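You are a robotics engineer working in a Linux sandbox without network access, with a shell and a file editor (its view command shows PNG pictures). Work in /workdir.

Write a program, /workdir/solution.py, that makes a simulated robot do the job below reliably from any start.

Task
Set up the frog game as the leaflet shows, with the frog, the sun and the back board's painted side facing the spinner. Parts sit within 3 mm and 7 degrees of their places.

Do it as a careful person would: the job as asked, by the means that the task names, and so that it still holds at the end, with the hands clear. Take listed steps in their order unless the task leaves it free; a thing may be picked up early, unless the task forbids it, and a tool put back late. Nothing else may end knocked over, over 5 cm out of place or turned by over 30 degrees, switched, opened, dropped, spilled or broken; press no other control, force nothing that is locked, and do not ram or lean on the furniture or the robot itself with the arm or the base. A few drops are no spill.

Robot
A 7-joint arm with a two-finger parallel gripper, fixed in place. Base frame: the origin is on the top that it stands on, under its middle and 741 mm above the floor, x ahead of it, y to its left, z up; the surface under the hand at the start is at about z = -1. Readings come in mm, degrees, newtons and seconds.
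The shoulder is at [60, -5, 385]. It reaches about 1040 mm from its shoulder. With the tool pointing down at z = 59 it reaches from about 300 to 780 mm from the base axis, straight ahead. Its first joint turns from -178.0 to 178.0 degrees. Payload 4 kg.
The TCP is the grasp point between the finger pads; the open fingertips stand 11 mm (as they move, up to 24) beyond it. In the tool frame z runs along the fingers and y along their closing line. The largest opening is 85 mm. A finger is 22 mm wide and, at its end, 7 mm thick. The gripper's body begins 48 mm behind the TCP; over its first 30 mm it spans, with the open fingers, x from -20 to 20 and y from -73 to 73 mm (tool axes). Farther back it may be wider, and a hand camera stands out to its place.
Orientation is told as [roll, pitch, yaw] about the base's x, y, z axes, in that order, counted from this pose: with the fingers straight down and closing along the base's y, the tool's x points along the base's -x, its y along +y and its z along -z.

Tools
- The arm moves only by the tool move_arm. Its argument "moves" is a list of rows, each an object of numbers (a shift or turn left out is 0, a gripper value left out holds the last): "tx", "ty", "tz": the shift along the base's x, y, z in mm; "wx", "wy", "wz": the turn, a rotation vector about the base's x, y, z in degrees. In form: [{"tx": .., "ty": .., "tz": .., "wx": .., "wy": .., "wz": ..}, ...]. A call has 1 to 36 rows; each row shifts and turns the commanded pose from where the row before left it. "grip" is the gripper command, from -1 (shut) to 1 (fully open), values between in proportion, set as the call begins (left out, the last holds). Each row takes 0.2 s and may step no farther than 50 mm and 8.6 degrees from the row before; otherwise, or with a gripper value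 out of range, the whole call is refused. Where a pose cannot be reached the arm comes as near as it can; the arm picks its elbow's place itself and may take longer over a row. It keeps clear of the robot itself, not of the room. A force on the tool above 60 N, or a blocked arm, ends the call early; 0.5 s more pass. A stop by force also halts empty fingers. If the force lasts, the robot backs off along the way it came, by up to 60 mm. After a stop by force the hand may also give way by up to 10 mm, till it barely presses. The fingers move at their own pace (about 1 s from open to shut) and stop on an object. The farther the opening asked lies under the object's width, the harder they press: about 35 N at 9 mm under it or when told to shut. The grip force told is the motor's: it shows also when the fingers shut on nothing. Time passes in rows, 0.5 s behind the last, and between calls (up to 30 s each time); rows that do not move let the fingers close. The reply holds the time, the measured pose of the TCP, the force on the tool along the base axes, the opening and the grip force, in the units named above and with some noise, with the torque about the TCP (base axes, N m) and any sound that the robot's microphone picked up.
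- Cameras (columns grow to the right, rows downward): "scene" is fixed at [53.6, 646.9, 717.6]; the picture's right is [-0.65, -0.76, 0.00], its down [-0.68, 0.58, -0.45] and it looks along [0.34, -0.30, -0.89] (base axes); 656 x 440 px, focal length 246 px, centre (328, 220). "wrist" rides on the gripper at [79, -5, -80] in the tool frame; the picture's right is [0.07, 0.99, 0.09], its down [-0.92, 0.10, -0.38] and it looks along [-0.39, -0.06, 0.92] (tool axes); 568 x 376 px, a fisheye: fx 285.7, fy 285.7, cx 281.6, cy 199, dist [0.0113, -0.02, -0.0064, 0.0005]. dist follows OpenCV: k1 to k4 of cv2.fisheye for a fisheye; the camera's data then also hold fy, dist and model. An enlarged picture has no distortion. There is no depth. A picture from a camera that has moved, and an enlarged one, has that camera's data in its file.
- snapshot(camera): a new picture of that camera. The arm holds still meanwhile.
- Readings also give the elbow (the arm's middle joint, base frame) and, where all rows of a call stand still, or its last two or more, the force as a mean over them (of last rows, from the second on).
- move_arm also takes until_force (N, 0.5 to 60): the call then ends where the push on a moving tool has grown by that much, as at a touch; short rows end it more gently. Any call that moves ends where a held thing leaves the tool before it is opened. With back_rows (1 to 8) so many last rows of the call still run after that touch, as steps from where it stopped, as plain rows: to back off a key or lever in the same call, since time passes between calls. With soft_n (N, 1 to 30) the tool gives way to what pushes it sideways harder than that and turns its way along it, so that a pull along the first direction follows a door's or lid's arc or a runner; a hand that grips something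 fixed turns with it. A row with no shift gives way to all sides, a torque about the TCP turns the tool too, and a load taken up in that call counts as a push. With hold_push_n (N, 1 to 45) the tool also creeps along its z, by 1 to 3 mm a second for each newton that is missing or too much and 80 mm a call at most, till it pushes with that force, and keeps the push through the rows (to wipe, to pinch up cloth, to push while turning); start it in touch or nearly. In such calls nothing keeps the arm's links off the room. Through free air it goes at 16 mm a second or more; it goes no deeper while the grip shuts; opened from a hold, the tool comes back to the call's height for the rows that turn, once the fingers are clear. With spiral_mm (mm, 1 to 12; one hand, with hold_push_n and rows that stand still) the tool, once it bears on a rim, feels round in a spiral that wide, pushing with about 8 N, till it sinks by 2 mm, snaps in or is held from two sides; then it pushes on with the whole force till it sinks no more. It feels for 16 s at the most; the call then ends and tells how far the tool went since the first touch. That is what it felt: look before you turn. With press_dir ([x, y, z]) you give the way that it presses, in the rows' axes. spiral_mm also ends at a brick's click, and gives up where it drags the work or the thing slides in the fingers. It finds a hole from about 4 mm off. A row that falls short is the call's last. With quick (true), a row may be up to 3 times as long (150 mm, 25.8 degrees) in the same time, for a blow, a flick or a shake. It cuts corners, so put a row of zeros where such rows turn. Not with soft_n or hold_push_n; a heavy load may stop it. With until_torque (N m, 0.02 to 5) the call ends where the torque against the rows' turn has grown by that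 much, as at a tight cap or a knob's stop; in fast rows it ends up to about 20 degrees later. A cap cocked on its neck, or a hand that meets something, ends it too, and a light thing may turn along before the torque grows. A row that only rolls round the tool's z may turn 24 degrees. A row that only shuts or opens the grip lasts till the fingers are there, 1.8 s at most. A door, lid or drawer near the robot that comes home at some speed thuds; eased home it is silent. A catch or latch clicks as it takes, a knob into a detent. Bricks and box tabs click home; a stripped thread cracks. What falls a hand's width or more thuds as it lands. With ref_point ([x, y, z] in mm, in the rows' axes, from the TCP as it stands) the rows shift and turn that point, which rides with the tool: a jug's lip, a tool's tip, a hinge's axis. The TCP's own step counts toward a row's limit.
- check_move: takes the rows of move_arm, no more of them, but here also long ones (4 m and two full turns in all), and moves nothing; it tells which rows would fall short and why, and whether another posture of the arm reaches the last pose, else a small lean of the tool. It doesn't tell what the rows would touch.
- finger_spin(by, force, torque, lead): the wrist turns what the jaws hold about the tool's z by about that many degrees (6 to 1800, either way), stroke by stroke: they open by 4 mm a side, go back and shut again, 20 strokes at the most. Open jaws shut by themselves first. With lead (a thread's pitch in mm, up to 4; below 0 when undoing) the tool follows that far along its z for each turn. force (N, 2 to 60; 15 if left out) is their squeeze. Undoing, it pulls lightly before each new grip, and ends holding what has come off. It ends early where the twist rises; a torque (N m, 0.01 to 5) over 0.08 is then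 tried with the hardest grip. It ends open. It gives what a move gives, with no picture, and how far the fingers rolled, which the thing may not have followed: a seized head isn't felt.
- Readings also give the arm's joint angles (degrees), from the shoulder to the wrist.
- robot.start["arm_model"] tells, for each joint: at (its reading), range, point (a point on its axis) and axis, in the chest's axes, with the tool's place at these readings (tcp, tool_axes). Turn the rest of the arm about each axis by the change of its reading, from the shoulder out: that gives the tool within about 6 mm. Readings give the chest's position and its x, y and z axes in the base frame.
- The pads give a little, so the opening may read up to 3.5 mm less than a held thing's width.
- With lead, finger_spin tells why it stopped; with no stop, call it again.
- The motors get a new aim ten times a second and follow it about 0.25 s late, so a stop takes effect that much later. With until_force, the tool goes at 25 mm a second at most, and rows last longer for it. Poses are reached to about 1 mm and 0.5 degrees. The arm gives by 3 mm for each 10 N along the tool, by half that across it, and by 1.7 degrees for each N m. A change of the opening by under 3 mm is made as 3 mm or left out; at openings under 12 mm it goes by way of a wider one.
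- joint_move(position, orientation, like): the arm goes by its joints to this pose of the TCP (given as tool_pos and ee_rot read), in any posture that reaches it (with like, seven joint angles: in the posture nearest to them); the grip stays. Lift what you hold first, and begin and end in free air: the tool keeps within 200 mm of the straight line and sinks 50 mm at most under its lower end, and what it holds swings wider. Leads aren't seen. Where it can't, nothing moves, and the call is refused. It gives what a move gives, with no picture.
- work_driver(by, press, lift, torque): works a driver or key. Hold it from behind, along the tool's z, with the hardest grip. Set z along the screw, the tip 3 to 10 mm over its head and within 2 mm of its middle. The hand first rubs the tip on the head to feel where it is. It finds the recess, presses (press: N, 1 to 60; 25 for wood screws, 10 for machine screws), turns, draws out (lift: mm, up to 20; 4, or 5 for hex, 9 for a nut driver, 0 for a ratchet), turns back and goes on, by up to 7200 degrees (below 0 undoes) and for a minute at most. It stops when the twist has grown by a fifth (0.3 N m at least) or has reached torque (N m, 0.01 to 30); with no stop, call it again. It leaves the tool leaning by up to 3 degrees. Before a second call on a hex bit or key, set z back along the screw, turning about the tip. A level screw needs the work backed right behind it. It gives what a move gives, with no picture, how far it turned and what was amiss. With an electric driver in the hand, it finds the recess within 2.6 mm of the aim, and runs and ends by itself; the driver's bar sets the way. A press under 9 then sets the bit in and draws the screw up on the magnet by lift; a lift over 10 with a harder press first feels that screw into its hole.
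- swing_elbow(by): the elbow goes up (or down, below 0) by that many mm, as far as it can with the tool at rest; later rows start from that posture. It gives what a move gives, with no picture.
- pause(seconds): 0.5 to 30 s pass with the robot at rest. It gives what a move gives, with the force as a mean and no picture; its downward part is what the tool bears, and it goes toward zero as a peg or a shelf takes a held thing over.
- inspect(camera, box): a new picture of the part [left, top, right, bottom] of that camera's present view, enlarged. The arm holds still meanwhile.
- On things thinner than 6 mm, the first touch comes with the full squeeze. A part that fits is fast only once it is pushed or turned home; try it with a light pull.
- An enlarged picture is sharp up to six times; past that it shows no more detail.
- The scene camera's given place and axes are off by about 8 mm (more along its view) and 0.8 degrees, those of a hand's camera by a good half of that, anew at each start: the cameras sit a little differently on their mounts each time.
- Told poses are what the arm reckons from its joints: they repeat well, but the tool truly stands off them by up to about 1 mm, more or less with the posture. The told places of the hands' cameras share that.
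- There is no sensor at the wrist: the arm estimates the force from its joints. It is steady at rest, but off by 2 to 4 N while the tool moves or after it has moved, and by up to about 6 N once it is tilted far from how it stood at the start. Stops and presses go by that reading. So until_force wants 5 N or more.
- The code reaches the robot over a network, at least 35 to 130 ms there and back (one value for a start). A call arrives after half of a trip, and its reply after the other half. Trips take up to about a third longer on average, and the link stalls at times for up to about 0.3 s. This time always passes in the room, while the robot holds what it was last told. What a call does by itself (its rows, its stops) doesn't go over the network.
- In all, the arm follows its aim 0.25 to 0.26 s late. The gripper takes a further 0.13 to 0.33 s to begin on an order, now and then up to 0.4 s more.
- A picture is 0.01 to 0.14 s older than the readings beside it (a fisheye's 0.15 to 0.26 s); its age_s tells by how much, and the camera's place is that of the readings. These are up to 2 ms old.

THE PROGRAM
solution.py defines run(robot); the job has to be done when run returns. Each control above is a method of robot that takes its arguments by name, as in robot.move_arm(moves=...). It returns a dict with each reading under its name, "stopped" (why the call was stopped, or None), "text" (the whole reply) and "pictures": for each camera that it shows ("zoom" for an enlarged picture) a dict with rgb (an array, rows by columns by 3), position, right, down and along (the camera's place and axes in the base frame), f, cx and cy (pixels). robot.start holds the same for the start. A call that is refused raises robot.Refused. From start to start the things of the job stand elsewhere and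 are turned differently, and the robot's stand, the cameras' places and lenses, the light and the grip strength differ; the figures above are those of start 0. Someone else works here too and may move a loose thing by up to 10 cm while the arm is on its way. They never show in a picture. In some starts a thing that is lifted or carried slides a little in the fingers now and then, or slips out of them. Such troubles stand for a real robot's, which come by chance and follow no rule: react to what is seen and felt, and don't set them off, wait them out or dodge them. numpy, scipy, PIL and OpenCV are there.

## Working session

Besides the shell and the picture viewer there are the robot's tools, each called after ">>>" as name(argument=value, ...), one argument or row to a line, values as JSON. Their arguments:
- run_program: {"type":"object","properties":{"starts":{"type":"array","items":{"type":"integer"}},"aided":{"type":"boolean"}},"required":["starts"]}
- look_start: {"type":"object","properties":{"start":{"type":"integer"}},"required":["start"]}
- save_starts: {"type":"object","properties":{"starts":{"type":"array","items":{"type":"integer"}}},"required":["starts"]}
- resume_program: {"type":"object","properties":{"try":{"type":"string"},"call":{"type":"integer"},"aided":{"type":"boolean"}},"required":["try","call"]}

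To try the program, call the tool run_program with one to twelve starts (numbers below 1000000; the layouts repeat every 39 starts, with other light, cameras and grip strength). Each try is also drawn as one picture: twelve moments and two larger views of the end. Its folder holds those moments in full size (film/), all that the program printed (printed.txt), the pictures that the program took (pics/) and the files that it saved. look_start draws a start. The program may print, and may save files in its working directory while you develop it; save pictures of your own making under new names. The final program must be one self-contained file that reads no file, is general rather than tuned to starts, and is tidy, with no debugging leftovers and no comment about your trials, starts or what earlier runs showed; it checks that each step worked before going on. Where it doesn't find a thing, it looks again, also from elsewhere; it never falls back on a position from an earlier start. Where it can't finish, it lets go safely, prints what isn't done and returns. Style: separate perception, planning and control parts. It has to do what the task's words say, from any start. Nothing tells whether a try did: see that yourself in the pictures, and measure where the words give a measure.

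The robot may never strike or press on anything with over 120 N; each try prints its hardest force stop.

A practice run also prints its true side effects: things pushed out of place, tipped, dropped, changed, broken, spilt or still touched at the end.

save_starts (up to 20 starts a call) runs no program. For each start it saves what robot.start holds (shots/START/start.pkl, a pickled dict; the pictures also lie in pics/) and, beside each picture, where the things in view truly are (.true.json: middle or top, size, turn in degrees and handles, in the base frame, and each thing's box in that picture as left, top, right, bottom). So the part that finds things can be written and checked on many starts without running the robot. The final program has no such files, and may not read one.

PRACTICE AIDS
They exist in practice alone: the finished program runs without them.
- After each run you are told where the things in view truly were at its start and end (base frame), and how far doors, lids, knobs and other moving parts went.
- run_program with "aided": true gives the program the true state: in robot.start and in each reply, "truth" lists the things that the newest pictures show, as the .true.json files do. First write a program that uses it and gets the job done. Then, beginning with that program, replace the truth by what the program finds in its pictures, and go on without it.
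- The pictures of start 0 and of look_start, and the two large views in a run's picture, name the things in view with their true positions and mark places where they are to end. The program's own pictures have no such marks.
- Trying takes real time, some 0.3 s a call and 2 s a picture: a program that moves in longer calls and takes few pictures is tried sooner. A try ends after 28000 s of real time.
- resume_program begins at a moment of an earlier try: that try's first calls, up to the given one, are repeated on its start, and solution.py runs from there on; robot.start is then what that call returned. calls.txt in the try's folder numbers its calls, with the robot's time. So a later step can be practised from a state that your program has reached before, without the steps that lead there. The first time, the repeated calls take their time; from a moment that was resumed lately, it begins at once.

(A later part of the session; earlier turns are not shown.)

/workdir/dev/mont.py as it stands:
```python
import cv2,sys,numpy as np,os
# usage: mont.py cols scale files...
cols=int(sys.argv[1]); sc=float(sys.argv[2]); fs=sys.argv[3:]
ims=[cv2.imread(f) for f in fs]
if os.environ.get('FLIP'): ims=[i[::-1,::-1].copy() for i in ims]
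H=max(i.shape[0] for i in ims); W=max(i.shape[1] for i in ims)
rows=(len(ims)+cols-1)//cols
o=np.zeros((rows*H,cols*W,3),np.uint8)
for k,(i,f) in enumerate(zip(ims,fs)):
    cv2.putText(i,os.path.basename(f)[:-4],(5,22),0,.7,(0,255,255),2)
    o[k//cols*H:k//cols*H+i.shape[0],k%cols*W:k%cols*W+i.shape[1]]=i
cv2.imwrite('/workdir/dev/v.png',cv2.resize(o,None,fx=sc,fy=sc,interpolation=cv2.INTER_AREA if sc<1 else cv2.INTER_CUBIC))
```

View /workdir/dev/v.png

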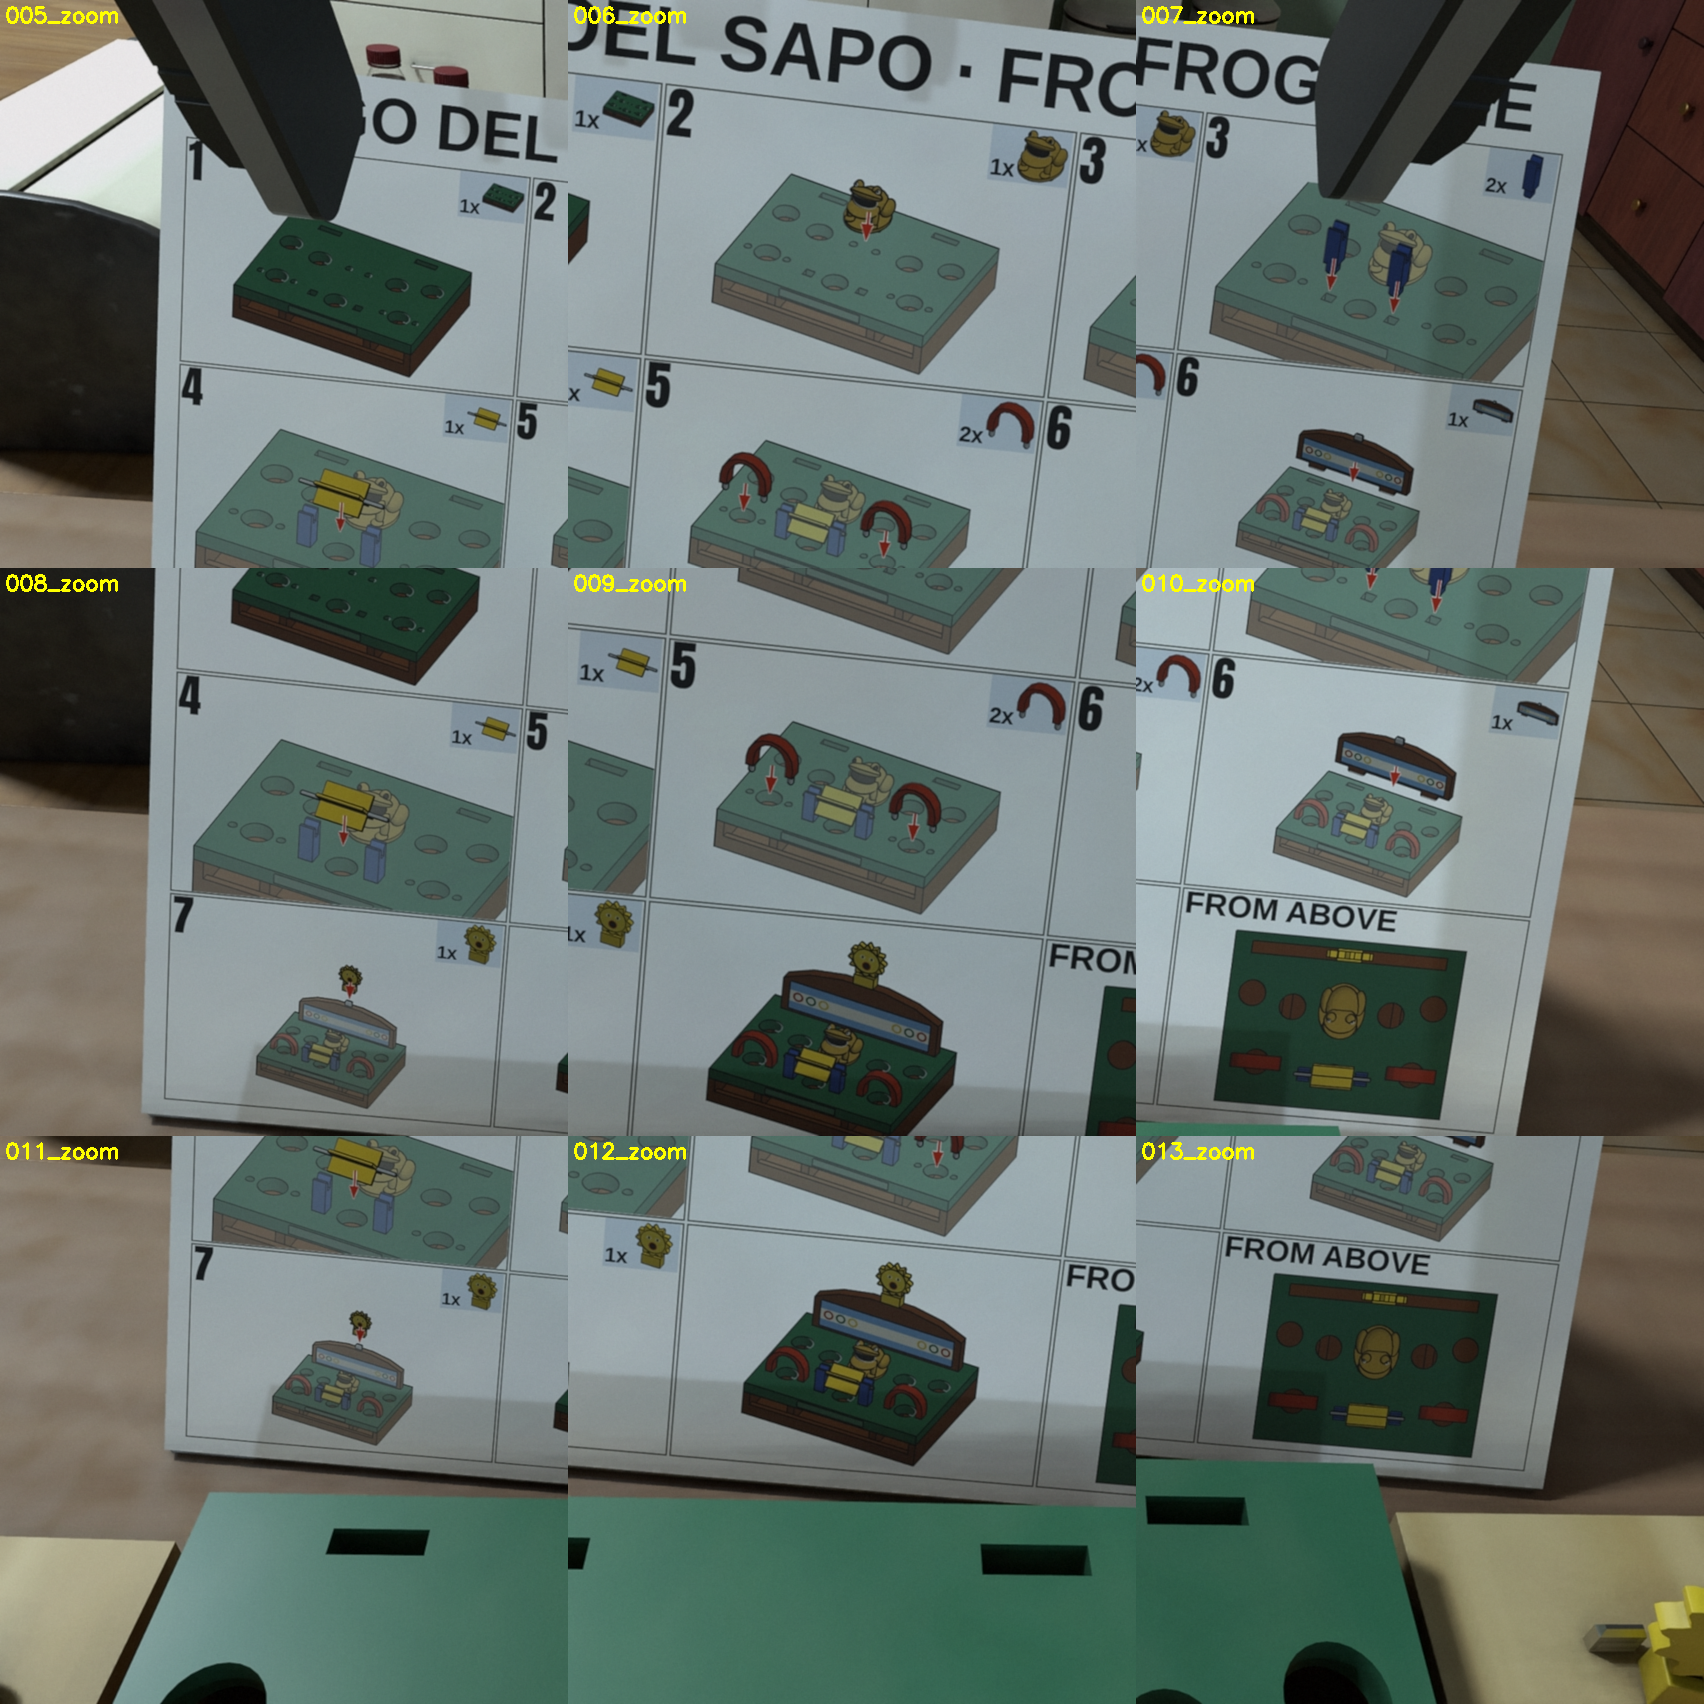

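```bash
cd /workdir && cat > dev/lib0.py <<'E'
import numpy as np, cv2, pickle
from scipy.spatial.transform import Rotation as Rot
DOWN=np.diag([-1.,1.,-1.])
LOG=open('log.txt','w')
def log(*a): print(*a,file=LOG,flush=True)
def Rz(a): return Rot.from_euler('z',a,degrees=True).as_matrix()
def Rx(a): return Rot.from_euler('x',a,degrees=True).as_matrix()
def Ry(a): return Rot.from_euler('y',a,degrees=True).as_matrix()
def proj(c,P):
    d=np.array(P,float)-c['position']; x,y,z=d@c['right'],d@c['down'],d@c['along']
    if 'dist' in c:
        r=np.hypot(x,y); t=np.arctan2(r,z); k=c['dist']; td=t*(1+k[0]*t**2+k[1]*t**4+k[2]*t**6+k[3]*t**8)
        return c['cx']+c['f']*td*x/r, c['cy']+c['f']*td*y/r
    return c['cx']+c['f']*x/z, c['cy']+c['f']*y/z
class Arm:
    def __init__(s,robot):
        s.r=robot; s.last=robot.start; s.p=np.array(robot.start['tool_pos']); s.R=s.rot(robot.start)
        c=robot.start['pictures']['wrist']; s.cam=dict(c); s.scene=robot.start['pictures']['scene']
        s.cam['position']=s.R.T@(c['position']-s.p)
        for k in('right','down','along'): s.cam[k]=s.R.T@c[k]
        s.recs=[]
    def rot(s,r): return Rot.from_euler('xyz',r['ee_rot'],degrees=True).as_matrix()@DOWN
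    def rows(s,p,R,step=40,turn=8):
        d=np.array(p,float)-s.p; w=Rot.from_matrix(R@s.R.T).as_rotvec(degrees=True)
        n=int(max(1,np.ceil(np.linalg.norm(d)/step),np.ceil(np.linalg.norm(w)/turn)))
        return [dict(zip(('tx','ty','tz','wx','wy','wz'),map(float,np.r_[d,w]/n)))]*n
    def go(s,p,R=None,step=40,still=2,**kw):
        R=s.R if R is None else R
        rows=s.rows(p,R,step)+[{'tx':0}]*still
        for i in range(0,len(rows),36):
            s.last=s.r.move_arm(moves=rows[i:i+36],**kw)
        s.p=np.array(p,float); s.R=R
        L=s.last
        if L['stopped']: s.p=np.array(L['tool_pos']); s.R=s.rot(L); log(L['text'])
        log('go',np.round(p,1),kw,'->',L['tool_pos'],L['ee_rot'],'F',L['ft_force'],L['torque'],'gap',L['finger_gap'],L['grasp_force'],'J',L['joint angles'],L['stopped'],L['time'])
        return L
    def zoom(s,P,rad,tag,cam='wrist'):
        if cam=='wrist':
            q=s.R.T@(np.array(P,float)-s.p); c=s.cam; W,H=568,376
        else: q=np.array(P,float); c=s.scene; W,H=656,440
        u,v=proj(c,q); w=c['f']*np.arctan(rad/np.linalg.norm(q-c['position']))
        box=[max(0,u-w),max(0,v-w),min(W,u+w),min(H,v+w)]
        try: r=s.r.inspect(camera=cam,box=[float(b) for b in box])
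        except s.r.Refused as e: log('refused',tag,box,e); return
        z=r['pictures']['zoom']; log('zoom',tag,np.round(box),z['f'],z['cx'],z['cy'])
        s.recs.append(dict(tag=tag,cam=cam,pic=z,read={k:v for k,v in s.last.items() if k!='pictures'},truth=r.get('truth')))
        pickle.dump(s.recs,open('recs.pkl','wb'))
    def view(s,P,d,R,rad,tag,off=10):
        a=np.array([-np.sin(np.radians(off)),0,np.cos(np.radians(off))])
        s.go(np.array(P,float)-R@(s.cam['position']+d*a),R)
        s.zoom(P,rad,tag)
E
cat dev/lib0.py > solution.py; cat >> solution.py <<'E'
def run(robot):
    a=Arm(robot)
    a.go([536,156,360])
    a.go([300,300,360])
    D=[294,418,57]
    for yaw,tx,ty,d in ((0,0,0,330),(0,0,20,300),(0,25,0,300),(0,-25,0,300),(0,0,-20,300),(90,0,0,330),(180,0,0,350),(180,0,20,300),(90,0,0,240),(90,0,0,450)):
        a.view(D,d,Rz(yaw)@Rx(tx)@Ry(ty)@DOWN,150,'deck')
    for name,P,rad in (('frog',[318,641,40],50),('bridge',[185,625,35],45)):
        for yaw,ty in ((90,0),(90,-35),(45,-30),(150,-20),(0,-20)):
            a.view(P,230,Rz(yaw)@Ry(ty)@DOWN,rad,name,off=22)
    a.go([300,300,300],DOWN)
    for yaw,ty in ((-30,-15),(30,0),(90,0),(140,-30),(180,-30),(180,10)):
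        a.view([300,175,40],290,Rz(yaw)@Ry(ty)@DOWN,130,'board',off=18)
        a.zoom([285,215,38],32,'post'); a.zoom([250,135,31],55,'spinner'); a.zoom([357,177,50],45,'sun')
E
```

```text
(no output)
```

>>> run_program(
  starts=[0],
  aided=true,
)

```text
start 0: the program ran to its end; ended at 78 s after 73 calls; force stops 0; side effects: none; picture: runs/006_start0/film.png
truly, at the start (base frame, mm): frog game deck middle [294.0, 418.0, 28.0], turned -87.0 degrees; spinner post middle [319.0, 732.0, 29.0], turned -8.0 degrees; spinner post middle [285.0, 215.0, 29.0], turned -166.0 degrees; spinner middle [250.0, 135.0, 31.0], turned -173.0 degrees; bridge middle [181.0, 720.0, 30.0], turned -178.0 degrees; bridge middle [185.0, 625.0, 30.0], turned 2.0 degrees; brass frog middle [318.0, 641.0, 34.0], turned -178.0 degrees; painted back board middle [293.0, 98.0, 56.0], turned 3.0 degrees; sun face middle [357.0, 177.0, 50.0], turned 80.0 degrees; frog game leaflet middle [535.0, 406.0, 131.0], turned -91.0 degrees; spinner board middle [289.0, 161.0, 14.0], turned -87.0 degrees
truly, at the end (base frame, mm): frog game deck middle [294.0, 418.0, 28.0], turned -87.0 degrees; spinner post middle [319.0, 732.0, 29.0], turned -8.0 degrees; spinner post middle [285.0, 215.0, 29.0], turned -166.0 degrees; spinner middle [250.0, 135.0, 31.0], turned -173.0 degrees; bridge middle [181.0, 720.0, 30.0], turned -178.0 degrees; bridge middle [185.0, 625.0, 30.0], turned 2.0 degrees; brass frog middle [318.0, 641.0, 34.0], turned -178.0 degrees; painted back board middle [293.0, 98.0, 56.0], turned 3.0 degrees; sun face middle [357.0, 177.0, 50.0], turned 80.0 degrees; spinner board middle [289.0, 161.0, 14.0], turned -87.0 degrees; frog game leaflet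 middle [535.0, 406.0, 131.0], turned -91.0 degrees
```

```bash
cd /workdir; R=$(ls -d runs/* | tail -1); ls $R; cut -c1-230 $R/log.txt | head -70
```

```text
calls.txt
film
film.png
log.txt
pics
printed.txt
recs.pkl
solution.py
go [536 156 360] {} -> [536.0, 155.9, 360.3] [0.0, -0.1, 0.0] F [-0.7, -1.9, 0.6] [0.23, -0.09, -0.02] gap 85.2 0.0 J [-5.6, 34.2, -41.9, 76.7, 22.7, 77.5, 143.9] None 1.5
go [300 300 360] {} -> [299.9, 300.2, 360.2] [0.0, -0.1, 0.0] F [1.2, -1.4, 0.6] [0.22, 0.14, 0.12] gap 85.2 0.0 J [14.6, 19.5, -48.8, 99.1, 15.7, 68.6, 112.5] None 3.9
go [316.9 422.6 301.2] {} -> [317.0, 422.8, 301.3] [0.0, -0.1, 0.0] F [-1.1, -2.1, -0.3] [0.3, -0.19, -0.02] gap 85.2 0.2 J [33.8, 37.0, -42.4, 84.6, 25.9, 68.5, 100.0] None 5.7
zoom deck [183.  14. 426. 258.] 519.8 221.2 445.2
go [393.8 422.6 249.1] {} -> [393.4, 422.2, 248.4] [-0.1, 20.0, 0.0] F [-0.1, -1.0, 0.5] [0.19, -0.02, -0.03] gap 85.2 0.1 J [25.6, 56.6, -44.2, 62.1, 19.0, 83.4, 118.2] None 7.3
zoom deck [172.   4. 437. 269.] 457.9 223.8 436.4
go [322.1 331.5 253.5] {} -> [322.1, 331.8, 253.4] [25.0, -0.2, 0.1] F [-0.4, -0.2, -0.7] [0.07, -0.06, 0.12] gap 85.2 0.1 J [-10.0, 38.6, -69.6, 121.7, 44.1, 28.4, 95.3] None 9.3
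zoom deck [172.   4. 437. 269.] 457.9 223.8 436.4
go [322.1 512.9 249.6] {} -> [321.9, 512.4, 248.8] [-25.1, 0.1, 0.0] F [-0.3, -0.9, 0.9] [0.23, -0.16, -0.08] gap 85.2 0.2 J [61.4, 67.7, -30.1, 29.6, 34.0, 110.5, 105.2] None 12.1
zoom deck [172.   4. 437. 269.] 457.9 223.8 436.4
go [247.  422.6 268.3] {} -> [247.3, 422.5, 267.8] [0.1, -20.0, -0.2] F [-1.0, 0.7, 1.3] [-0.14, -0.15, 0.09] gap 85.2 0.0 J [56.8, 30.8, -32.2, 102.4, 43.7, 57.6, 68.5] None 14.4
zoom deck [172.   4. 437. 269.] 457.9 223.8 436.4
go [289.4 440.9 301.2] {} -> [289.1, 440.0, 300.2] [0.2, 0.1, 89.8] F [-0.2, -1.7, 1.0] [0.33, 0.03, 0.01] gap 85.2 0.1 J [28.9, 46.0, -63.9, 83.8, 41.5, 76.2, 174.1] None 17.8
zoom deck [183.  14. 426. 258.] 519.8 221.2 445.2
go [274.6 413.4 320.9] {} -> [283.5, 431.7, 306.1] [0.0, -0.2, 116.1] F [-0.4, -0.3, 1.1] [0.0, -0.07, 0.08] gap 85.2 0.0 J [29.9, 79.7, -117.0, 85.8, 80.6, 117.1, 175.6] None 19.6
zoom deck [189.  21. 420. 252.] 559.9 219.3 451.4
go [194.2 413.4 249.1] {} -> [202.8, 431.5, 233.7] [-18.4, 8.6, 114.5] F [0.2, 0.0, 1.3] [0.0, 0.08, 0.19] gap 85.2 0.1 J [42.5, 67.8, -89.4, 103.6, 80.3, 100.8, 151.6] None 21.2
zoom deck [172.   4. 437. 269.] 457.9 223.8 436.4
go [289.4 456.5 212.6] {} -> [298.3, 474.8, 198.1] [-0.4, 0.0, 26.0] F [-2.0, -1.6, 0.5] [0.2, -0.2, -0.02] gap 85.2 0.1 J [29.2, 73.2, -86.0, 83.4, 72.9, 88.5, 94.3] None 24.6
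zoom deck [145.   0. 464. 296.] 355.2 228.2 395.5
go [289.4 420.1 419.4] {} -> [296.9, 437.8, 405.6] [-0.2, -0.2, 26.0] F [0.5, -0.1, -0.8] [-0.11, 0.16, 0.0] gap 85.2 0.1 J [26.9, 53.4, -91.7, 70.6, 55.5, 102.9, 104.1] None 26.8
zoom deck [213.  44. 396. 228.] 757.7 207.3 485.9
go [313.4 635.  172.5] {} -> [322.0, 653.1, 158.6] [-0.2, -0.2, 26.1] F [-0.3, -1.4, 0.5] [0.11, -0.11, 0.08] gap 85.2 0.1 J [56.7, 80.6, -74.0, 29.6, 71.8, 90.6, 121.0] None 29.6
zoom frog [237. 135. 360. 257.] 1274.5 202.7 298.8
go [313.4 560.1 145.1] {} -> [321.9, 577.5, 130.5] [32.2, -14.6, 21.6] F [0.3, -0.4, 0.9] [-0.04, 0.15, 0.14] gap 85.2 0.0 J [19.5, 78.8, -73.8, 98.8, 102.5, 42.3, 78.4] None 32.0
zoom frog [237. 135. 360. 257.] 1274.5 202.7 298.8
go [264.3 593.8 151.7] {} -> [273.1, 611.9, 138.1] [27.5, -12.7, -22.4] F [0.2, -2.0, 1.4] [0.12, -0.04, 0.33] gap 85.2 0.1 J [43.6, 76.7, -73.7, 91.0, 107.7, 74.1, 21.1] None 34.3
zoom frog [237. 135. 360. 257.] 1274.5 202.7 298.8
go [359.8 611.6 162.4] {} -> [361.0, 628.0, 147.0] [18.4, -9.5, 76.5] F [-1.4, -1.3, -0.4] [0.14, -0.08, -0.11] gap 85.2 0.0 J [38.9, 92.0, -106.7, 43.7, 86.0, 89.1, 175.5] None 38.1
zoom frog [237. 135. 360. 257.] 1274.5 202.7 298.8
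go [267.1 645.6 162.4] {} -> [268.0, 662.6, 147.7] [18.0, -9.5, -73.2] F [-0.1, -2.4, -0.4] [0.25, -0.23, 0.23] gap 85.2 0.0 J [70.1, 74.1, -44.0, 39.1, 62.7, 83.6, 8.2] None 43.0
zoom frog [237. 135. 360. 257.] 1274.5 202.7 298.8
go [180.4 619.  167.5] {} -> [181.6, 635.7, 153.0] [-0.9, -3.1, 18.6] F [0.8, -0.4, -0.4] [0.06, 0.14, 0.1] gap 85.2 0.1 J [60.2, 72.5, -62.8, 55.6, 63.0, 79.9, 89.4] None 46.4
zoom bridge [243. 141. 354. 251.] 1421.1 194.7 300.5
go [180.4 544.1 140.1] {} -> [181.3, 560.8, 125.1] [32.9, -13.3, 13.7] F [1.1, -1.3, -0.1] [0.1, 0.2, 0.31] gap 85.2 0.1 J [37.8, 66.3, -59.6, 115.1, 123.6, 43.4, 24.1] None 48.9
zoom bridge [243. 141. 354. 251.] 1421.1 194.7 300.5
go [131.3 577.8 146.7] {} -> [131.8, 594.7, 131.1] [27.9, -12.1, -30.4] F [0.5, -1.7, 0.4] [0.15, 0.06, 0.31] gap 85.2 0.0 J [63.5, 68.5, -60.7, 93.8, 97.5, 73.9, -5.0] None 51.1
zoom bridge [243. 141. 354. 251.] 1421.1 194.7 300.5
go [226.8 595.6 157.4] {} -> [227.9, 612.9, 143.2] [18.2, -9.6, 76.7] F [-0.8, -0.9, -0.6] [0.12, -0.01, 0.05] gap 85.2 0.2 J [36.9, 85.4, -88.7, 69.9, 73.7, 73.3, 153.1] None 55.3
zoom bridge [243. 141. 354. 251.] 1421.1 194.7 300.5
go [134.1 629.6 157.4] {} -> [134.1, 647.0, 142.8] [18.0, -9.4, -73.4] F [0.0, -1.3, 1.3] [0.25, -0.08, 0.17] gap 85.2 0.0 J [83.1, 67.7, -27.7, 49.0, 46.2, 77.9, -2.8] None 60.1
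zoom bridge [243. 141. 354. 251.] 1421.1 194.7 300.5
go [300 300 300] {} -> [300.1, 316.7, 286.0] [-0.7, -3.3, -71.0] F [0.0, -0.6, 0.9] [0.1, -0.04, 0.02] gap 85.2 0.0 J [20.6, 30.0, -49.4, 102.6, 27.2, 62.8, 28.6] None 63.1
go [250.7 208.8 225.9] {} -> [250.6, 226.0, 212.2] [13.5, -8.0, -102.7] F [0.5, -0.1, 0.1] [0.01, 0.04, 0.07] gap 85.2 0.1 J [45.0, 23.1, -25.7, 127.4, 36.2, 44.0, -20.3] None 65.1
zoom board [180.  56. 421. 296.] 571.5 232.4 345.8
zoom post [299. 116. 365. 182.] 2118.9 -105.7 672.3
zoom spinner [191.  93. 297. 200.] 1405.9 485.0 564.5
zoom sun [283. 180. 365. 262.] 1898.6 -9.2 130.2
go [289.5 174.3 235. ] {} -> [290.3, 191.7, 220.5] [-1.0, -3.4, -41.2] F [-1.6, -0.4, -1.1] [0.04, -0.25, 0.1] gap 85.2 0.0 J [6.3, 24.5, -47.5, 126.9, 32.6, 42.0, 61.7] None 68.0
zoom board [180.  56. 421. 296.] 571.5 232.4 345.8
zoom post [310. 155. 371. 217.] 2118.9 -167.5 384.2
zoom spinner [243.  58. 351. 166.] 1305.4 204.1 719.0
zoom sun [228. 179. 313. 264.] 1868.6 360.3 129.1
go [295.4 165.6 235. ] {} -> [295.8, 183.4, 221.2] [-0.8, -3.5, 19.0] F [-1.1, -0.7, -0.4] [0.03, -0.18, 0.03] gap 85.2 0.1 J [-8.8, 29.8, -65.1, 130.0, 45.4, 43.5, 110.8] None 70.9
zoom board [180.  56. 421. 296.] 571.5 232.4 345.8
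zoom post [281. 183. 341. 242.] 2118.9 61.2 183.4
zoom spinner [301.  88. 407. 194.] 1328.8 -89.2 587.2
zoom sun [199. 131. 288. 220.] 1745.0 530.2 435.0
go [378.  103.6 204.2] {} -> [378.2, 120.6, 189.1] [28.2, -12.1, 64.8] F [-0.2, -2.2, -1.0] [0.42, 0.12, -0.02] gap 85.2 0.0 J [-39.2, 92.6, -104.2, 108.2, 60.8, 90.1, 175.5] None 74.0
zoom board [180.  56. 421. 296.] 571.5 232.4 345.8
zoom post [251. 166. 308. 223.] 2118.9 296.5 314.2
zoom spinner [308. 134. 408. 234.] 1461.3 -137.3 370.2
zoom sun [210.  99. 310. 198.] 1529.1 407.9 571.5
go [405.7 170.4 204.2] {} -> [387.4, 145.0, 189.4] [27.9, -12.0, 79.1] F [-0.5, -1.4, -0.1] [0.22, 0.02, 0.02] gap 85.2 0.1 J [-21.8, 108.2, -126.7, 101.1, 70.7, 117.5, 175.1] None 75.5
zoom board [180.  56. 421. 296.] 571.5 232.4 345.8
zoom post [233. 150. 292. 210.] 2118.9 428.9 424.8
zoom spinner [286. 156. 378. 249.] 1664.2 -24.9 263.5
zoom sun [249.  87. 354. 192.] 1431.3 173.1 602.7
go [275.4 170.4 233.7] {} -> [281.8, 144.7, 213.6] [-5.2, -16.0, 87.4] F [1.5, -1.7, 0.0] [0.17, 0.14, 0.15] gap 85.2 0.1 J [-26.3, 80.0, -119.0, 145.1, 73.9, 87.6, 143.9] None 77.5
zoom board [180.  56. 421. 296.] 571.5 232.4 345.8
```

```bash
cd /workdir && R=runs/006_start0; python3 dev/mont.py 4 0.8 $(ls $R/pics/*zoom.png | sed -n '1p;3p;9p;11p;12p;14p;17p;19p;30p;31p;34p;36p')
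```

```text
(no output)
```

View /workdir/dev/v.png

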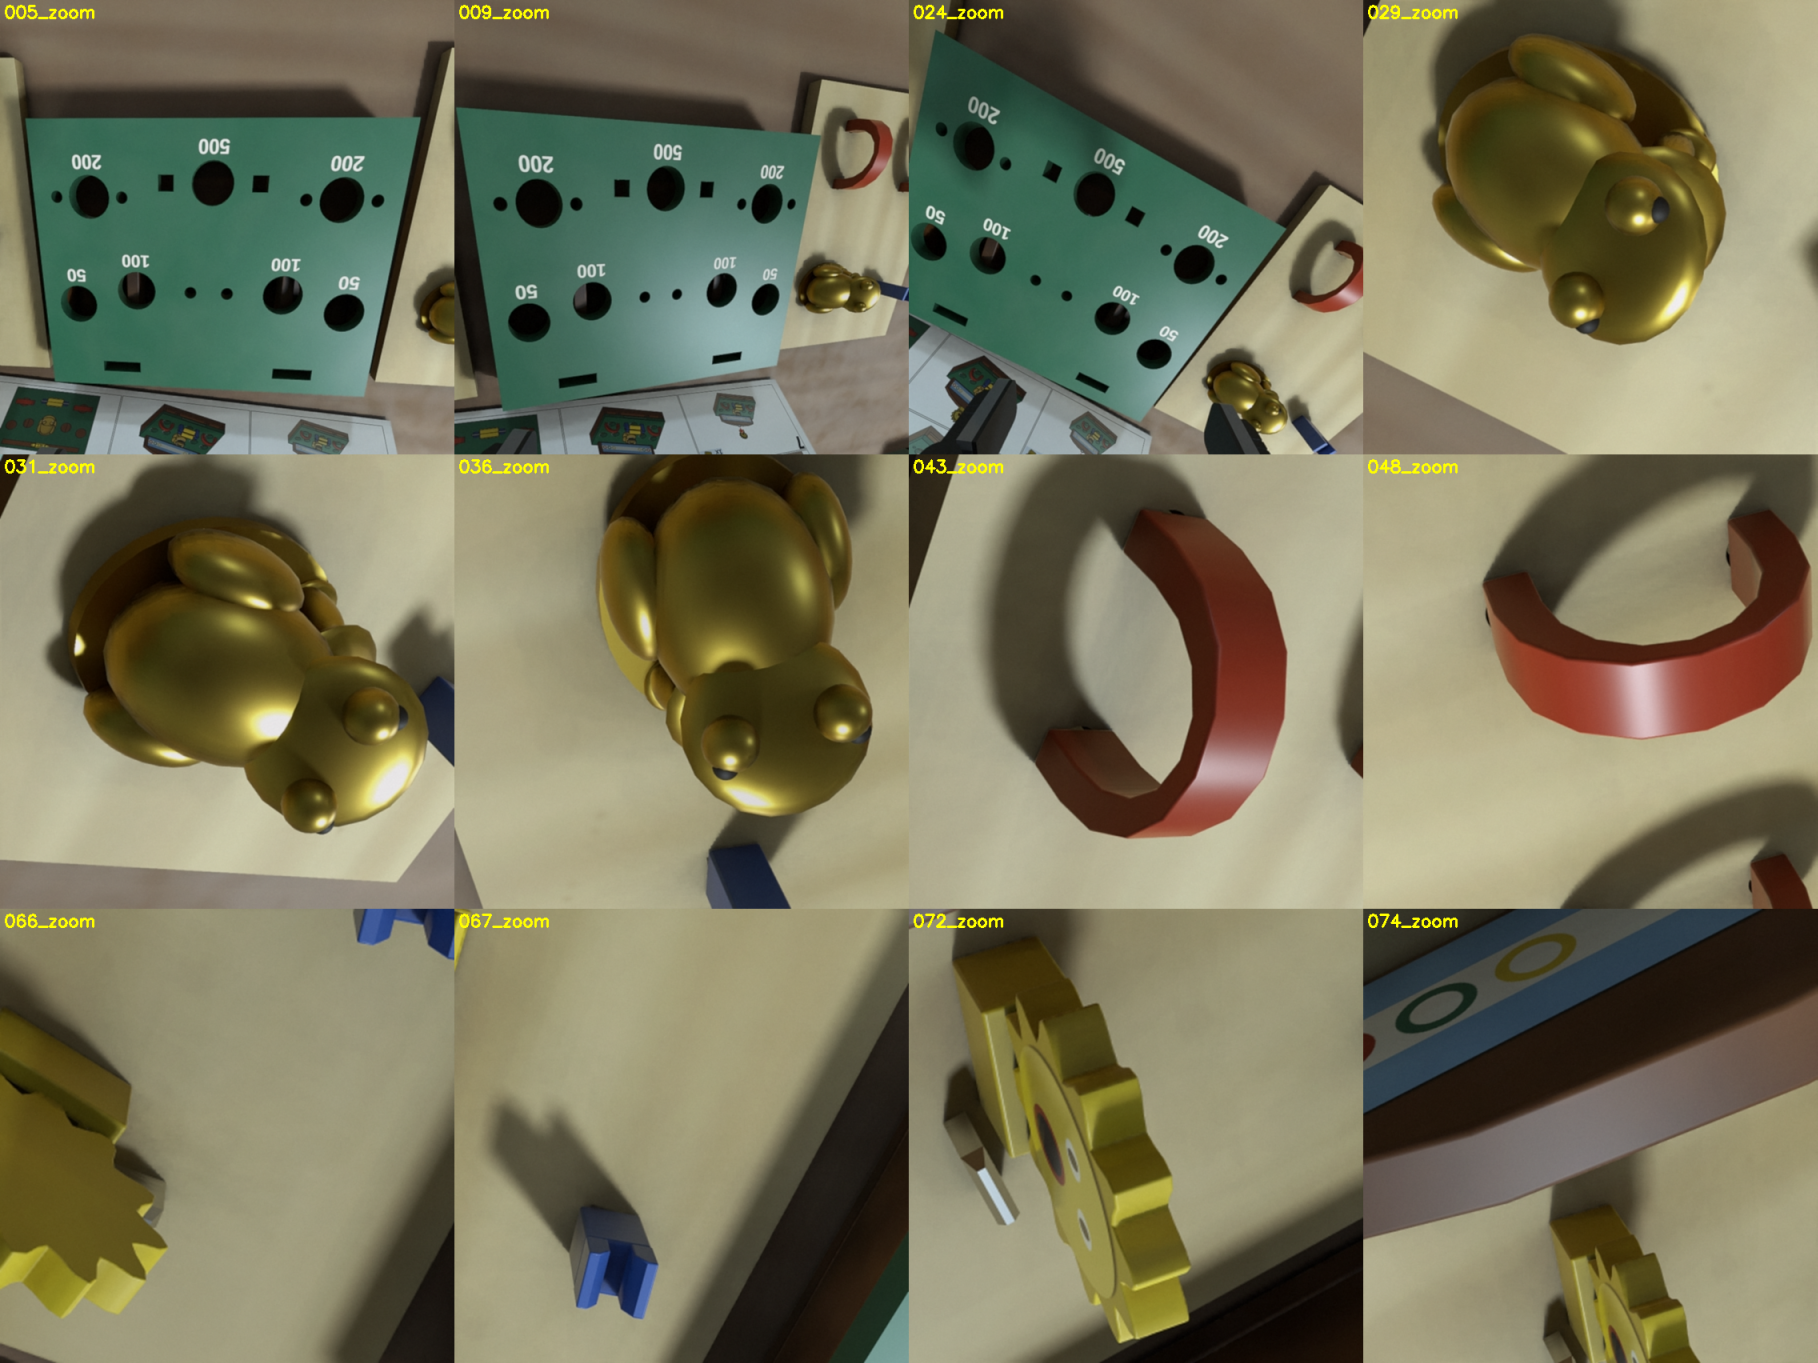

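```bash
cd /workdir && cat > dev/ba0.py <<'E'
import pickle,numpy as np,cv2
from scipy.spatial.transform import Rotation as Rot
from scipy.optimize import least_squares
from scipy.ndimage import map_coordinates, gaussian_filter1d
recs=[r for r in pickle.load(open('runs/006_start0/recs.pkl','rb')) if r['tag']=='deck']
def pose(p,w):
    T=np.eye(4); T[:3,:3]=Rot.from_rotvec(np.radians(w)).as_matrix(); T[:3,3]=p; return T
def C(r):
    c=r['pic']; T=np.eye(4); T[:3,:3]=np.c_[c['right'],c['down'],c['along']]; T[:3,3]=c['position']; return T
def proj(r,E,X,fs=1):
    M=np.linalg.inv(C(r)@E); q=X@M[:3,:3].T+M[:3,3]; c=r['pic']
    return q[...,:2]/q[...,2:]*c['f']*fs+[c['cx']-.5,c['cy']-.5]
s=1.063; D=pose([294,418,57],[0,0,-87])
g=np.stack(np.meshgrid(np.arange(-150,150,.5),np.arange(120,-120,-.5)),-1)
X=np.concatenate([g*s,0*g[...,:1]],-1)@D[:3,:3].T+D[:3,3]
obs=[]
for r in recs:
    uv=proj(r,np.eye(4),X).astype('f4'); im=cv2.remap(r['pic']['rgb'],uv[...,0],uv[...,1],1,borderValue=(255,255,255))
    m=(im[...,1]<65).astype('u1'); n,l,st,ce=cv2.connectedComponentsWithStats(m)
    b=np.array([[ce[i,0]/2-150,120-ce[i,1]/2,st[i,2]/2,st[i,3]/2] for i in range(1,n) if 100<st[i,4]<3500 and max(st[i,2:4])<70])
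    obs.append(b)
print(obs[0].round(1)); print([len(o) for o in obs])
E
python3 dev/ba0.py
```

```text
[[ 137.9  101.5   24.5    5. ]
 [  67.2   86.5   30.     9. ]
 [ -68.9   85.    30.     8.5]
 [  99.4   35.2   28.5   28.5]
 [-100.2   33.    28.    28.5]
 [  54.1   23.1   28.5   28.5]
 [ -54.3   22.1   28.5   28.5]
 [ -13.6   22.3    8.5    9. ]
 [  13.5   22.6    8.5    8.5]
 [  86.4  -42.6   28.    28. ]
 [ -85.7  -44.6   28.5   28.5]
 [   0.5  -53.3   28.5   28.5]
 [  63.5  -42.9    7.5    8. ]
 [ 110.1  -42.5    8.     7.5]
 [ -62.5  -44.3    7.5    8. ]
 [-109.   -44.8    7.5    8. ]
 [ -31.4  -53.6   11.    10.5]
 [  32.5  -53.    10.5   10.5]]
[18, 19, 21, 19, 20, 18, 18, 19, 17, 17]
```

```bash
cd /workdir && cat >> dev/ba0.py <<'E'
# symmetric features: kind,x,y,a,b
F=[('r',68,86,15,4.3),('c',100,34,14,0),('c',54,22,14,0),('c',13.5,22,4.3,0),('c',86,-44,14,0),('c',63,-44,3.8,0),('c',109.5,-44,3.8,0),('r',32,-54,5.3,5.3),('c',0,-54,14,0),('o',0,0,130,100)]
def contour(par):
    P=[];N=[]
    for (k,x0,*_),(x,y,a,b) in zip(F,par.reshape(-1,4)):
        for sg in ((1,-1) if x0 else (0,)):
            if k=='c':
                t=np.arange(24)/24*2*np.pi; n=np.c_[np.cos(t),np.sin(t)]; p=n*a
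            else:
                t=np.linspace(-.7,.7,6 if k=='r' else 20); o=np.ones_like(t)
                p=np.r_[np.c_[a*o,b*t],np.c_[-a*o,b*t],np.c_[a*t,b*o],np.c_[a*t,-b*o]]; n=np.repeat([[1,0],[-1,0],[0,1],[0,-1]],len(t),0)*(1 if k=='r' else -1)
            P.append(p+[sg*x,y if k!='o' else 0]);N.append(n)
    P=np.vstack(P);N=np.vstack(N); return np.c_[P,0*P[:,0]],np.c_[N,0*P[:,0]]
cen=np.array([[sg*f[1],f[2],0] for f in F[:-1] for sg in((1,-1) if f[1] else (1,))])
tr=lambda T,X:X@T[:3,:3].T+T[:3,3]
M=[]
for r,b in zip(recs,obs):
    d=np.linalg.norm(cen[:,None,:2]-b[None,:,:2],axis=2); ok=d.min(1)<9
    bb=b[d.argmin(1)[ok]]; M.append((cen[ok],proj(r,np.eye(4),tr(D,np.c_[bb[:,:2]*s,0*bb[:,0]]))))
def un(x): return pose(x[:3],x[3:6]),D@pose(x[6:9],[0,0,x[9]]),x[10]
def res(x):
    E,DD,sc=un(x); return np.concatenate([(proj(r,E,tr(DD,c*sc))-uv).ravel() for r,(c,uv) in zip(recs,M)])
o=least_squares(res,np.r_[np.zeros(10),s],loss='soft_l1'); x=o.x; print(x.round(3),np.std(o.fun))
par=np.array([f[1:] for f in F],float).ravel(); par0=par.copy(); nv=len(recs)
y=np.r_[x[:10],1,par,np.zeros(nv*6)]
for L in (4,3,3):
    E,DD,_=un(y); P,N=contour(y[11:51]); ms=[]
    for i,r in enumerate(recs):
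        Ei=E@pose(y[51+6*i:54+6*i],y[54+6*i:57+6*i])
        u=proj(r,Ei,tr(DD,P*s),y[10]); tg=proj(r,Ei,tr(DD,(P+.1*np.c_[-N[:,1],N[:,0],N[:,2]])*s),y[10])-u
        n=np.c_[-tg[:,1],tg[:,0]]; n/=np.linalg.norm(n,axis=1)[:,None]
        n*=np.sign(((proj(r,Ei,tr(DD,(P+.1*N)*s),y[10])-u)*n).sum(1))[:,None]
        t=np.arange(-L-3,L+3.01,.25); q=u[:,None]+t[None,:,None]*n[:,None]
        pr=map_coordinates(r['pic']['rgb'][...,1].astype(float),[q[...,1],q[...,0]],order=1,cval=np.nan)
        gr=gaussian_filter1d(pr,3.5,axis=1,order=1)[:,12:-12]; k=np.nan_to_num(gr).argmax(1); ok=(np.nan_to_num(gr).max(1)>2)&np.isfinite(gr).all(1)&(k>0)&(k<gr.shape[1]-1)
        ms.append((ok,(u+n*t[12:-12][k][:,None])[ok],n[ok]))
    def res(y):
        E,DD,fs=un(y); P,N=contour(y[11:51]); X=tr(DD,P*s)
        return np.concatenate([((proj(r,E@pose(y[51+6*i:54+6*i],y[54+6*i:57+6*i]),X[ok],fs)-uv)*n).sum(1) for i,(r,(ok,uv,n)) in enumerate(zip(recs,ms))]+[.001*(y[11:51]-par0),(y[51:].reshape(-1,6)*np.array([1,1,1,8,8,8])*.5).ravel()])
    o=least_squares(res,y,loss='soft_l1',f_scale=.5); y=o.x
    print(y[:11].round(4),np.median(abs(o.fun))*1.48)
np.set_printoptions(suppress=True)
print(y[11:51].reshape(-1,4).round(2)); print(y[51:].reshape(-1,6).round(2))
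E
python3 dev/ba0.py | tail -32
```

```text
[18, 19, 21, 19, 20, 18, 18, 19, 17, 17]
[ -2.375  -1.966 -10.981   0.185   0.227  -0.397   0.869  -5.094   0.099
   1.027   1.093] 0.6542989580898483
[-1.47150e+00 -9.40400e-01 -1.14590e+01  3.84600e-01  1.88000e-02
 -1.08000e-02  1.14700e+00 -5.46601e+01  5.56700e-01  5.89000e-01
  1.00280e+00] 0.1869282369441927
[-1.146600e+00 -3.624000e-01 -1.218910e+01  4.066000e-01 -5.500000e-02
  1.228000e-01 -8.641000e-01  1.439503e+02  1.091100e+00  4.307000e-01
  1.001400e+00] 0.11821179049569534
[-1.28170e+00 -3.92500e-01 -1.22271e+01  3.72800e-01 -3.35000e-02
  9.18000e-02  1.07120e+00 -1.03567e+02  1.22810e+00  4.66500e-01
  1.00010e+00] 0.04279923386829069
[[ 70.01 180.48  15.44   4.33]
 [103.06 127.47  14.69  -0.  ]
 [ 56.04 115.44  14.69   0.  ]
 [ 14.   115.46   4.38   0.  ]
 [ 89.05  47.43  14.73   0.  ]
 [ 65.03  47.43   4.03   0.  ]
 [113.04  47.43   4.05   0.  ]
 [ 33.02  37.43   5.39   5.38]
 [  0.    37.44  14.7   -0.  ]
 [  0.     0.   130.09 278.86]]
[[ 0.03  0.06 -0.13 -0.01  0.07  0.03]
 [-0.2  -0.26  0.31  0.05  0.09 -0.  ]
 [ 0.27  0.02  0.13 -0.01  0.12  0.02]
 [ 0.37 -0.23 -0.05 -0.01 -0.05 -0.  ]
 [-0.36  0.45 -0.6   0.08 -0.05  0.02]
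 [-0.09 -0.19  0.02 -0.12 -0.03 -0.02]
 [-0.21 -0.24  0.35  0.1  -0.1  -0.1 ]
 [ 0.26  0.01  0.09  0.   -0.26 -0.04]
 [ 0.07  0.28 -0.11 -0.04  0.03  0.05]
 [-0.13  0.12 -0.06 -0.04  0.07  0.04]]
```

```bash
cd /workdir && mkdir -p src && python3 - <<'E'
import pickle,numpy as np
from scipy.spatial.transform import Rotation as Rot
np.set_printoptions(suppress=True,precision=3)
for s in (0,8):
    d=pickle.load(open(f'shots/{s}/start.pkl','rb')); m=d['arm_model']
    P=np.array(m['point'])+d['chest position'];A=np.array(m['axis']);A/=np.linalg.norm(A,axis=1)[:,None]
    T=np.eye(4)
    for p,a,q in zip(P,A,m['at']):
        print(T[:3,:3]@p+T[:3,3],T[:3,:3]@a)
        R=Rot.from_rotvec(-np.radians(q)*a).as_matrix(); S=np.eye(4);S[:3,:3]=R;S[:3,3]=p-R@p; T=T@S
    print(T[:3,:3]@(np.array(m['tcp'])+d['chest position'])+T[:3,3]); print(T[:3,:3]@np.array(m['tool_axes']).T)
    print(d['pictures']['scene']['along'])
E
cat dev/lib0.py > solution.py; cat >> solution.py <<'E'
def run(robot):
    a=Arm(robot)
    a.zoom([100,100,450],600,'robot','scene')
    a.zoom([0,0,100],260,'stand','scene')
    a.zoom(a.p+[0,0,130],220,'hand','scene')
    L=robot.joint_move(position=[400,300,400],orientation=[0,0,180+41],like=[45,20,0,90,0,70,0]); log(L['text'])
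    a.zoom([400,300,530],220,'hand','scene')
    L=robot.joint_move(position=[400,300,400],orientation=[0,0,90+41],like=[45,20,0,90,0,70,-90]); log(L['text'])
    a.zoom([400,300,530],220,'hand','scene')
    L=robot.check_move(moves=[{'wz':-120},{'tx':600}]); log(L)
    L=robot.check_move(moves=[{'wz':20}]); log(L)
    L=robot.swing_elbow(by=100); log(L['text'])
    a.p=np.array(L['tool_pos']); a.R=a.rot(L)
    a.go([550,0,250],Rz(180)@DOWN)
    a.go([330,-100,200],Rz(90)@DOWN)
    a.go([270,-60,200],Rz(90)@DOWN)
    a.go([270,-60,200],Rx(15)@Rz(90)@DOWN)
    a.go([270,-60,200],Rx(-15)@Rz(150)@DOWN)
    a.go([550,0,250],Rz(260)@DOWN)
    a.go([700,150,200],Rz(200)@DOWN)
    a.go([800,200,200],Ry(-20)@Rz(200)@DOWN)
    a.go([550,0,250],Rz(180)@DOWN)
    for i in range(6): a.go(a.p+[.3,0,0],still=0)
    for i in range(6): a.go(a.p+[-.3,0,0],still=0)
    for i in range(4): a.go(a.p+[0,.3,0],still=0)
    for i in range(4): a.go(a.p+[0,-.3,0],still=0)
    for i in range(3): a.go(a.p+[0,0,-10],still=0)
    for i in range(3): a.go(a.p+[0,0,10],still=0)
    try: log(robot.inspect(camera='wrist',box=[-100,-100,300,300])['text'])
    except robot.Refused as e: log(e)
    z=robot.inspect(camera='wrist',box=[0,0,568,376])['pictures']['zoom']; log(z['f'],z['cx'],z['cy'])
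E
```

```text
[ 59.9   0.  256.6] [0. 0. 1.]
[ 59.876  -5.423 384.9  ] [-0.  1.  0.]
[ 59.848 -11.787 595.293] [ 0.  0. -1.]
[ 59.879  -5.451 805.694] [-0.  1.  0.]
[  59.875    0.924 1014.162] [-0.  0. -1.]
[  59.889    1.071 1120.095] [-0.  1.  0.]
[  59.851    1.31  1287.495] [ 0.  0. -1.]
[  59.833    1.299 1429.595]
[[-1.  0. -0.]
 [-0. -1. -0.]
 [-0. -0.  1.]]
[ 0.344 -0.295 -0.892]
[ 60.   -0.1 256.6] [0. 0. 1.]
[ 60.033  -5.513 384.9  ] [-0.  1.  0.]
[ 60.05  -11.882 595.328] [-0. -0. -1.]
[ 60.022  -5.462 805.658] [-0.  1.  0.]
[  60.032    0.897 1014.13 ] [-0.  0. -1.]
[  60.012    1.028 1120.032] [-0.  1.  0.]
[  59.976    1.218 1287.532] [-0.  0. -1.]
[  59.95     1.197 1429.532]
[[-1.  0.  0.]
 [-0. -1. -0.]
 [ 0. -0.  1.]]
[ 0.479 -0.653 -0.586]
```

>>> run_program(
  starts=[3],
  aided=true,
)

```text
start 3: the program ran to its end; ended at 57 s after 47 calls; force stops 0; side effects: none; picture: runs/007_start3/film.png
truly, at the start (base frame, mm): frog game deck middle [551.0, -13.0, 26.0], turned -150.0 degrees; spinner post middle [374.0, -113.0, 27.0], turned -157.0 degrees; spinner middle [297.0, -60.0, 29.0], turned 58.0 degrees; bridge middle [774.0, 216.0, 29.0], turned 120.0 degrees; bridge middle [691.0, 168.0, 29.0], turned -60.0 degrees; brass frog middle [768.0, 57.0, 33.0], turned 120.0 degrees; painted back board middle [270.0, -169.0, 54.0], turned -62.0 degrees; sun face middle [396.0, -198.0, 48.0], turned 28.0 degrees; spinner board middle [327.0, -138.0, 12.0], turned -152.0 degrees; frog game leaflet middle [704.0, -230.0, 129.0], turned -147.0 degrees
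truly, at the end (base frame, mm): frog game deck middle [551.0, -13.0, 26.0], turned -150.0 degrees; spinner post middle [849.0, 98.0, 27.0], turned 42.0 degrees; spinner post middle [374.0, -113.0, 27.0], turned -157.0 degrees; spinner middle [297.0, -60.0, 29.0], turned 58.0 degrees; bridge middle [774.0, 216.0, 29.0], turned 120.0 degrees; bridge middle [691.0, 168.0, 29.0], turned -60.0 degrees; brass frog middle [768.0, 57.0, 33.0], turned 120.0 degrees; painted back board middle [270.0, -169.0, 54.0], turned -62.0 degrees; sun face middle [396.0, -198.0, 48.0], turned 28.0 degrees; frog game leaflet middle [704.0, -230.0, 129.0], turned -147.0 degrees; frog board middle [770.0, 127.0, 5.0], turned -150.0 degrees; spinner board middle [327.0, -138.0, 12.0], turned -152.0 degrees; cross handle middle [496.0, 10.0, -183.0], turned -149.0 degrees
```

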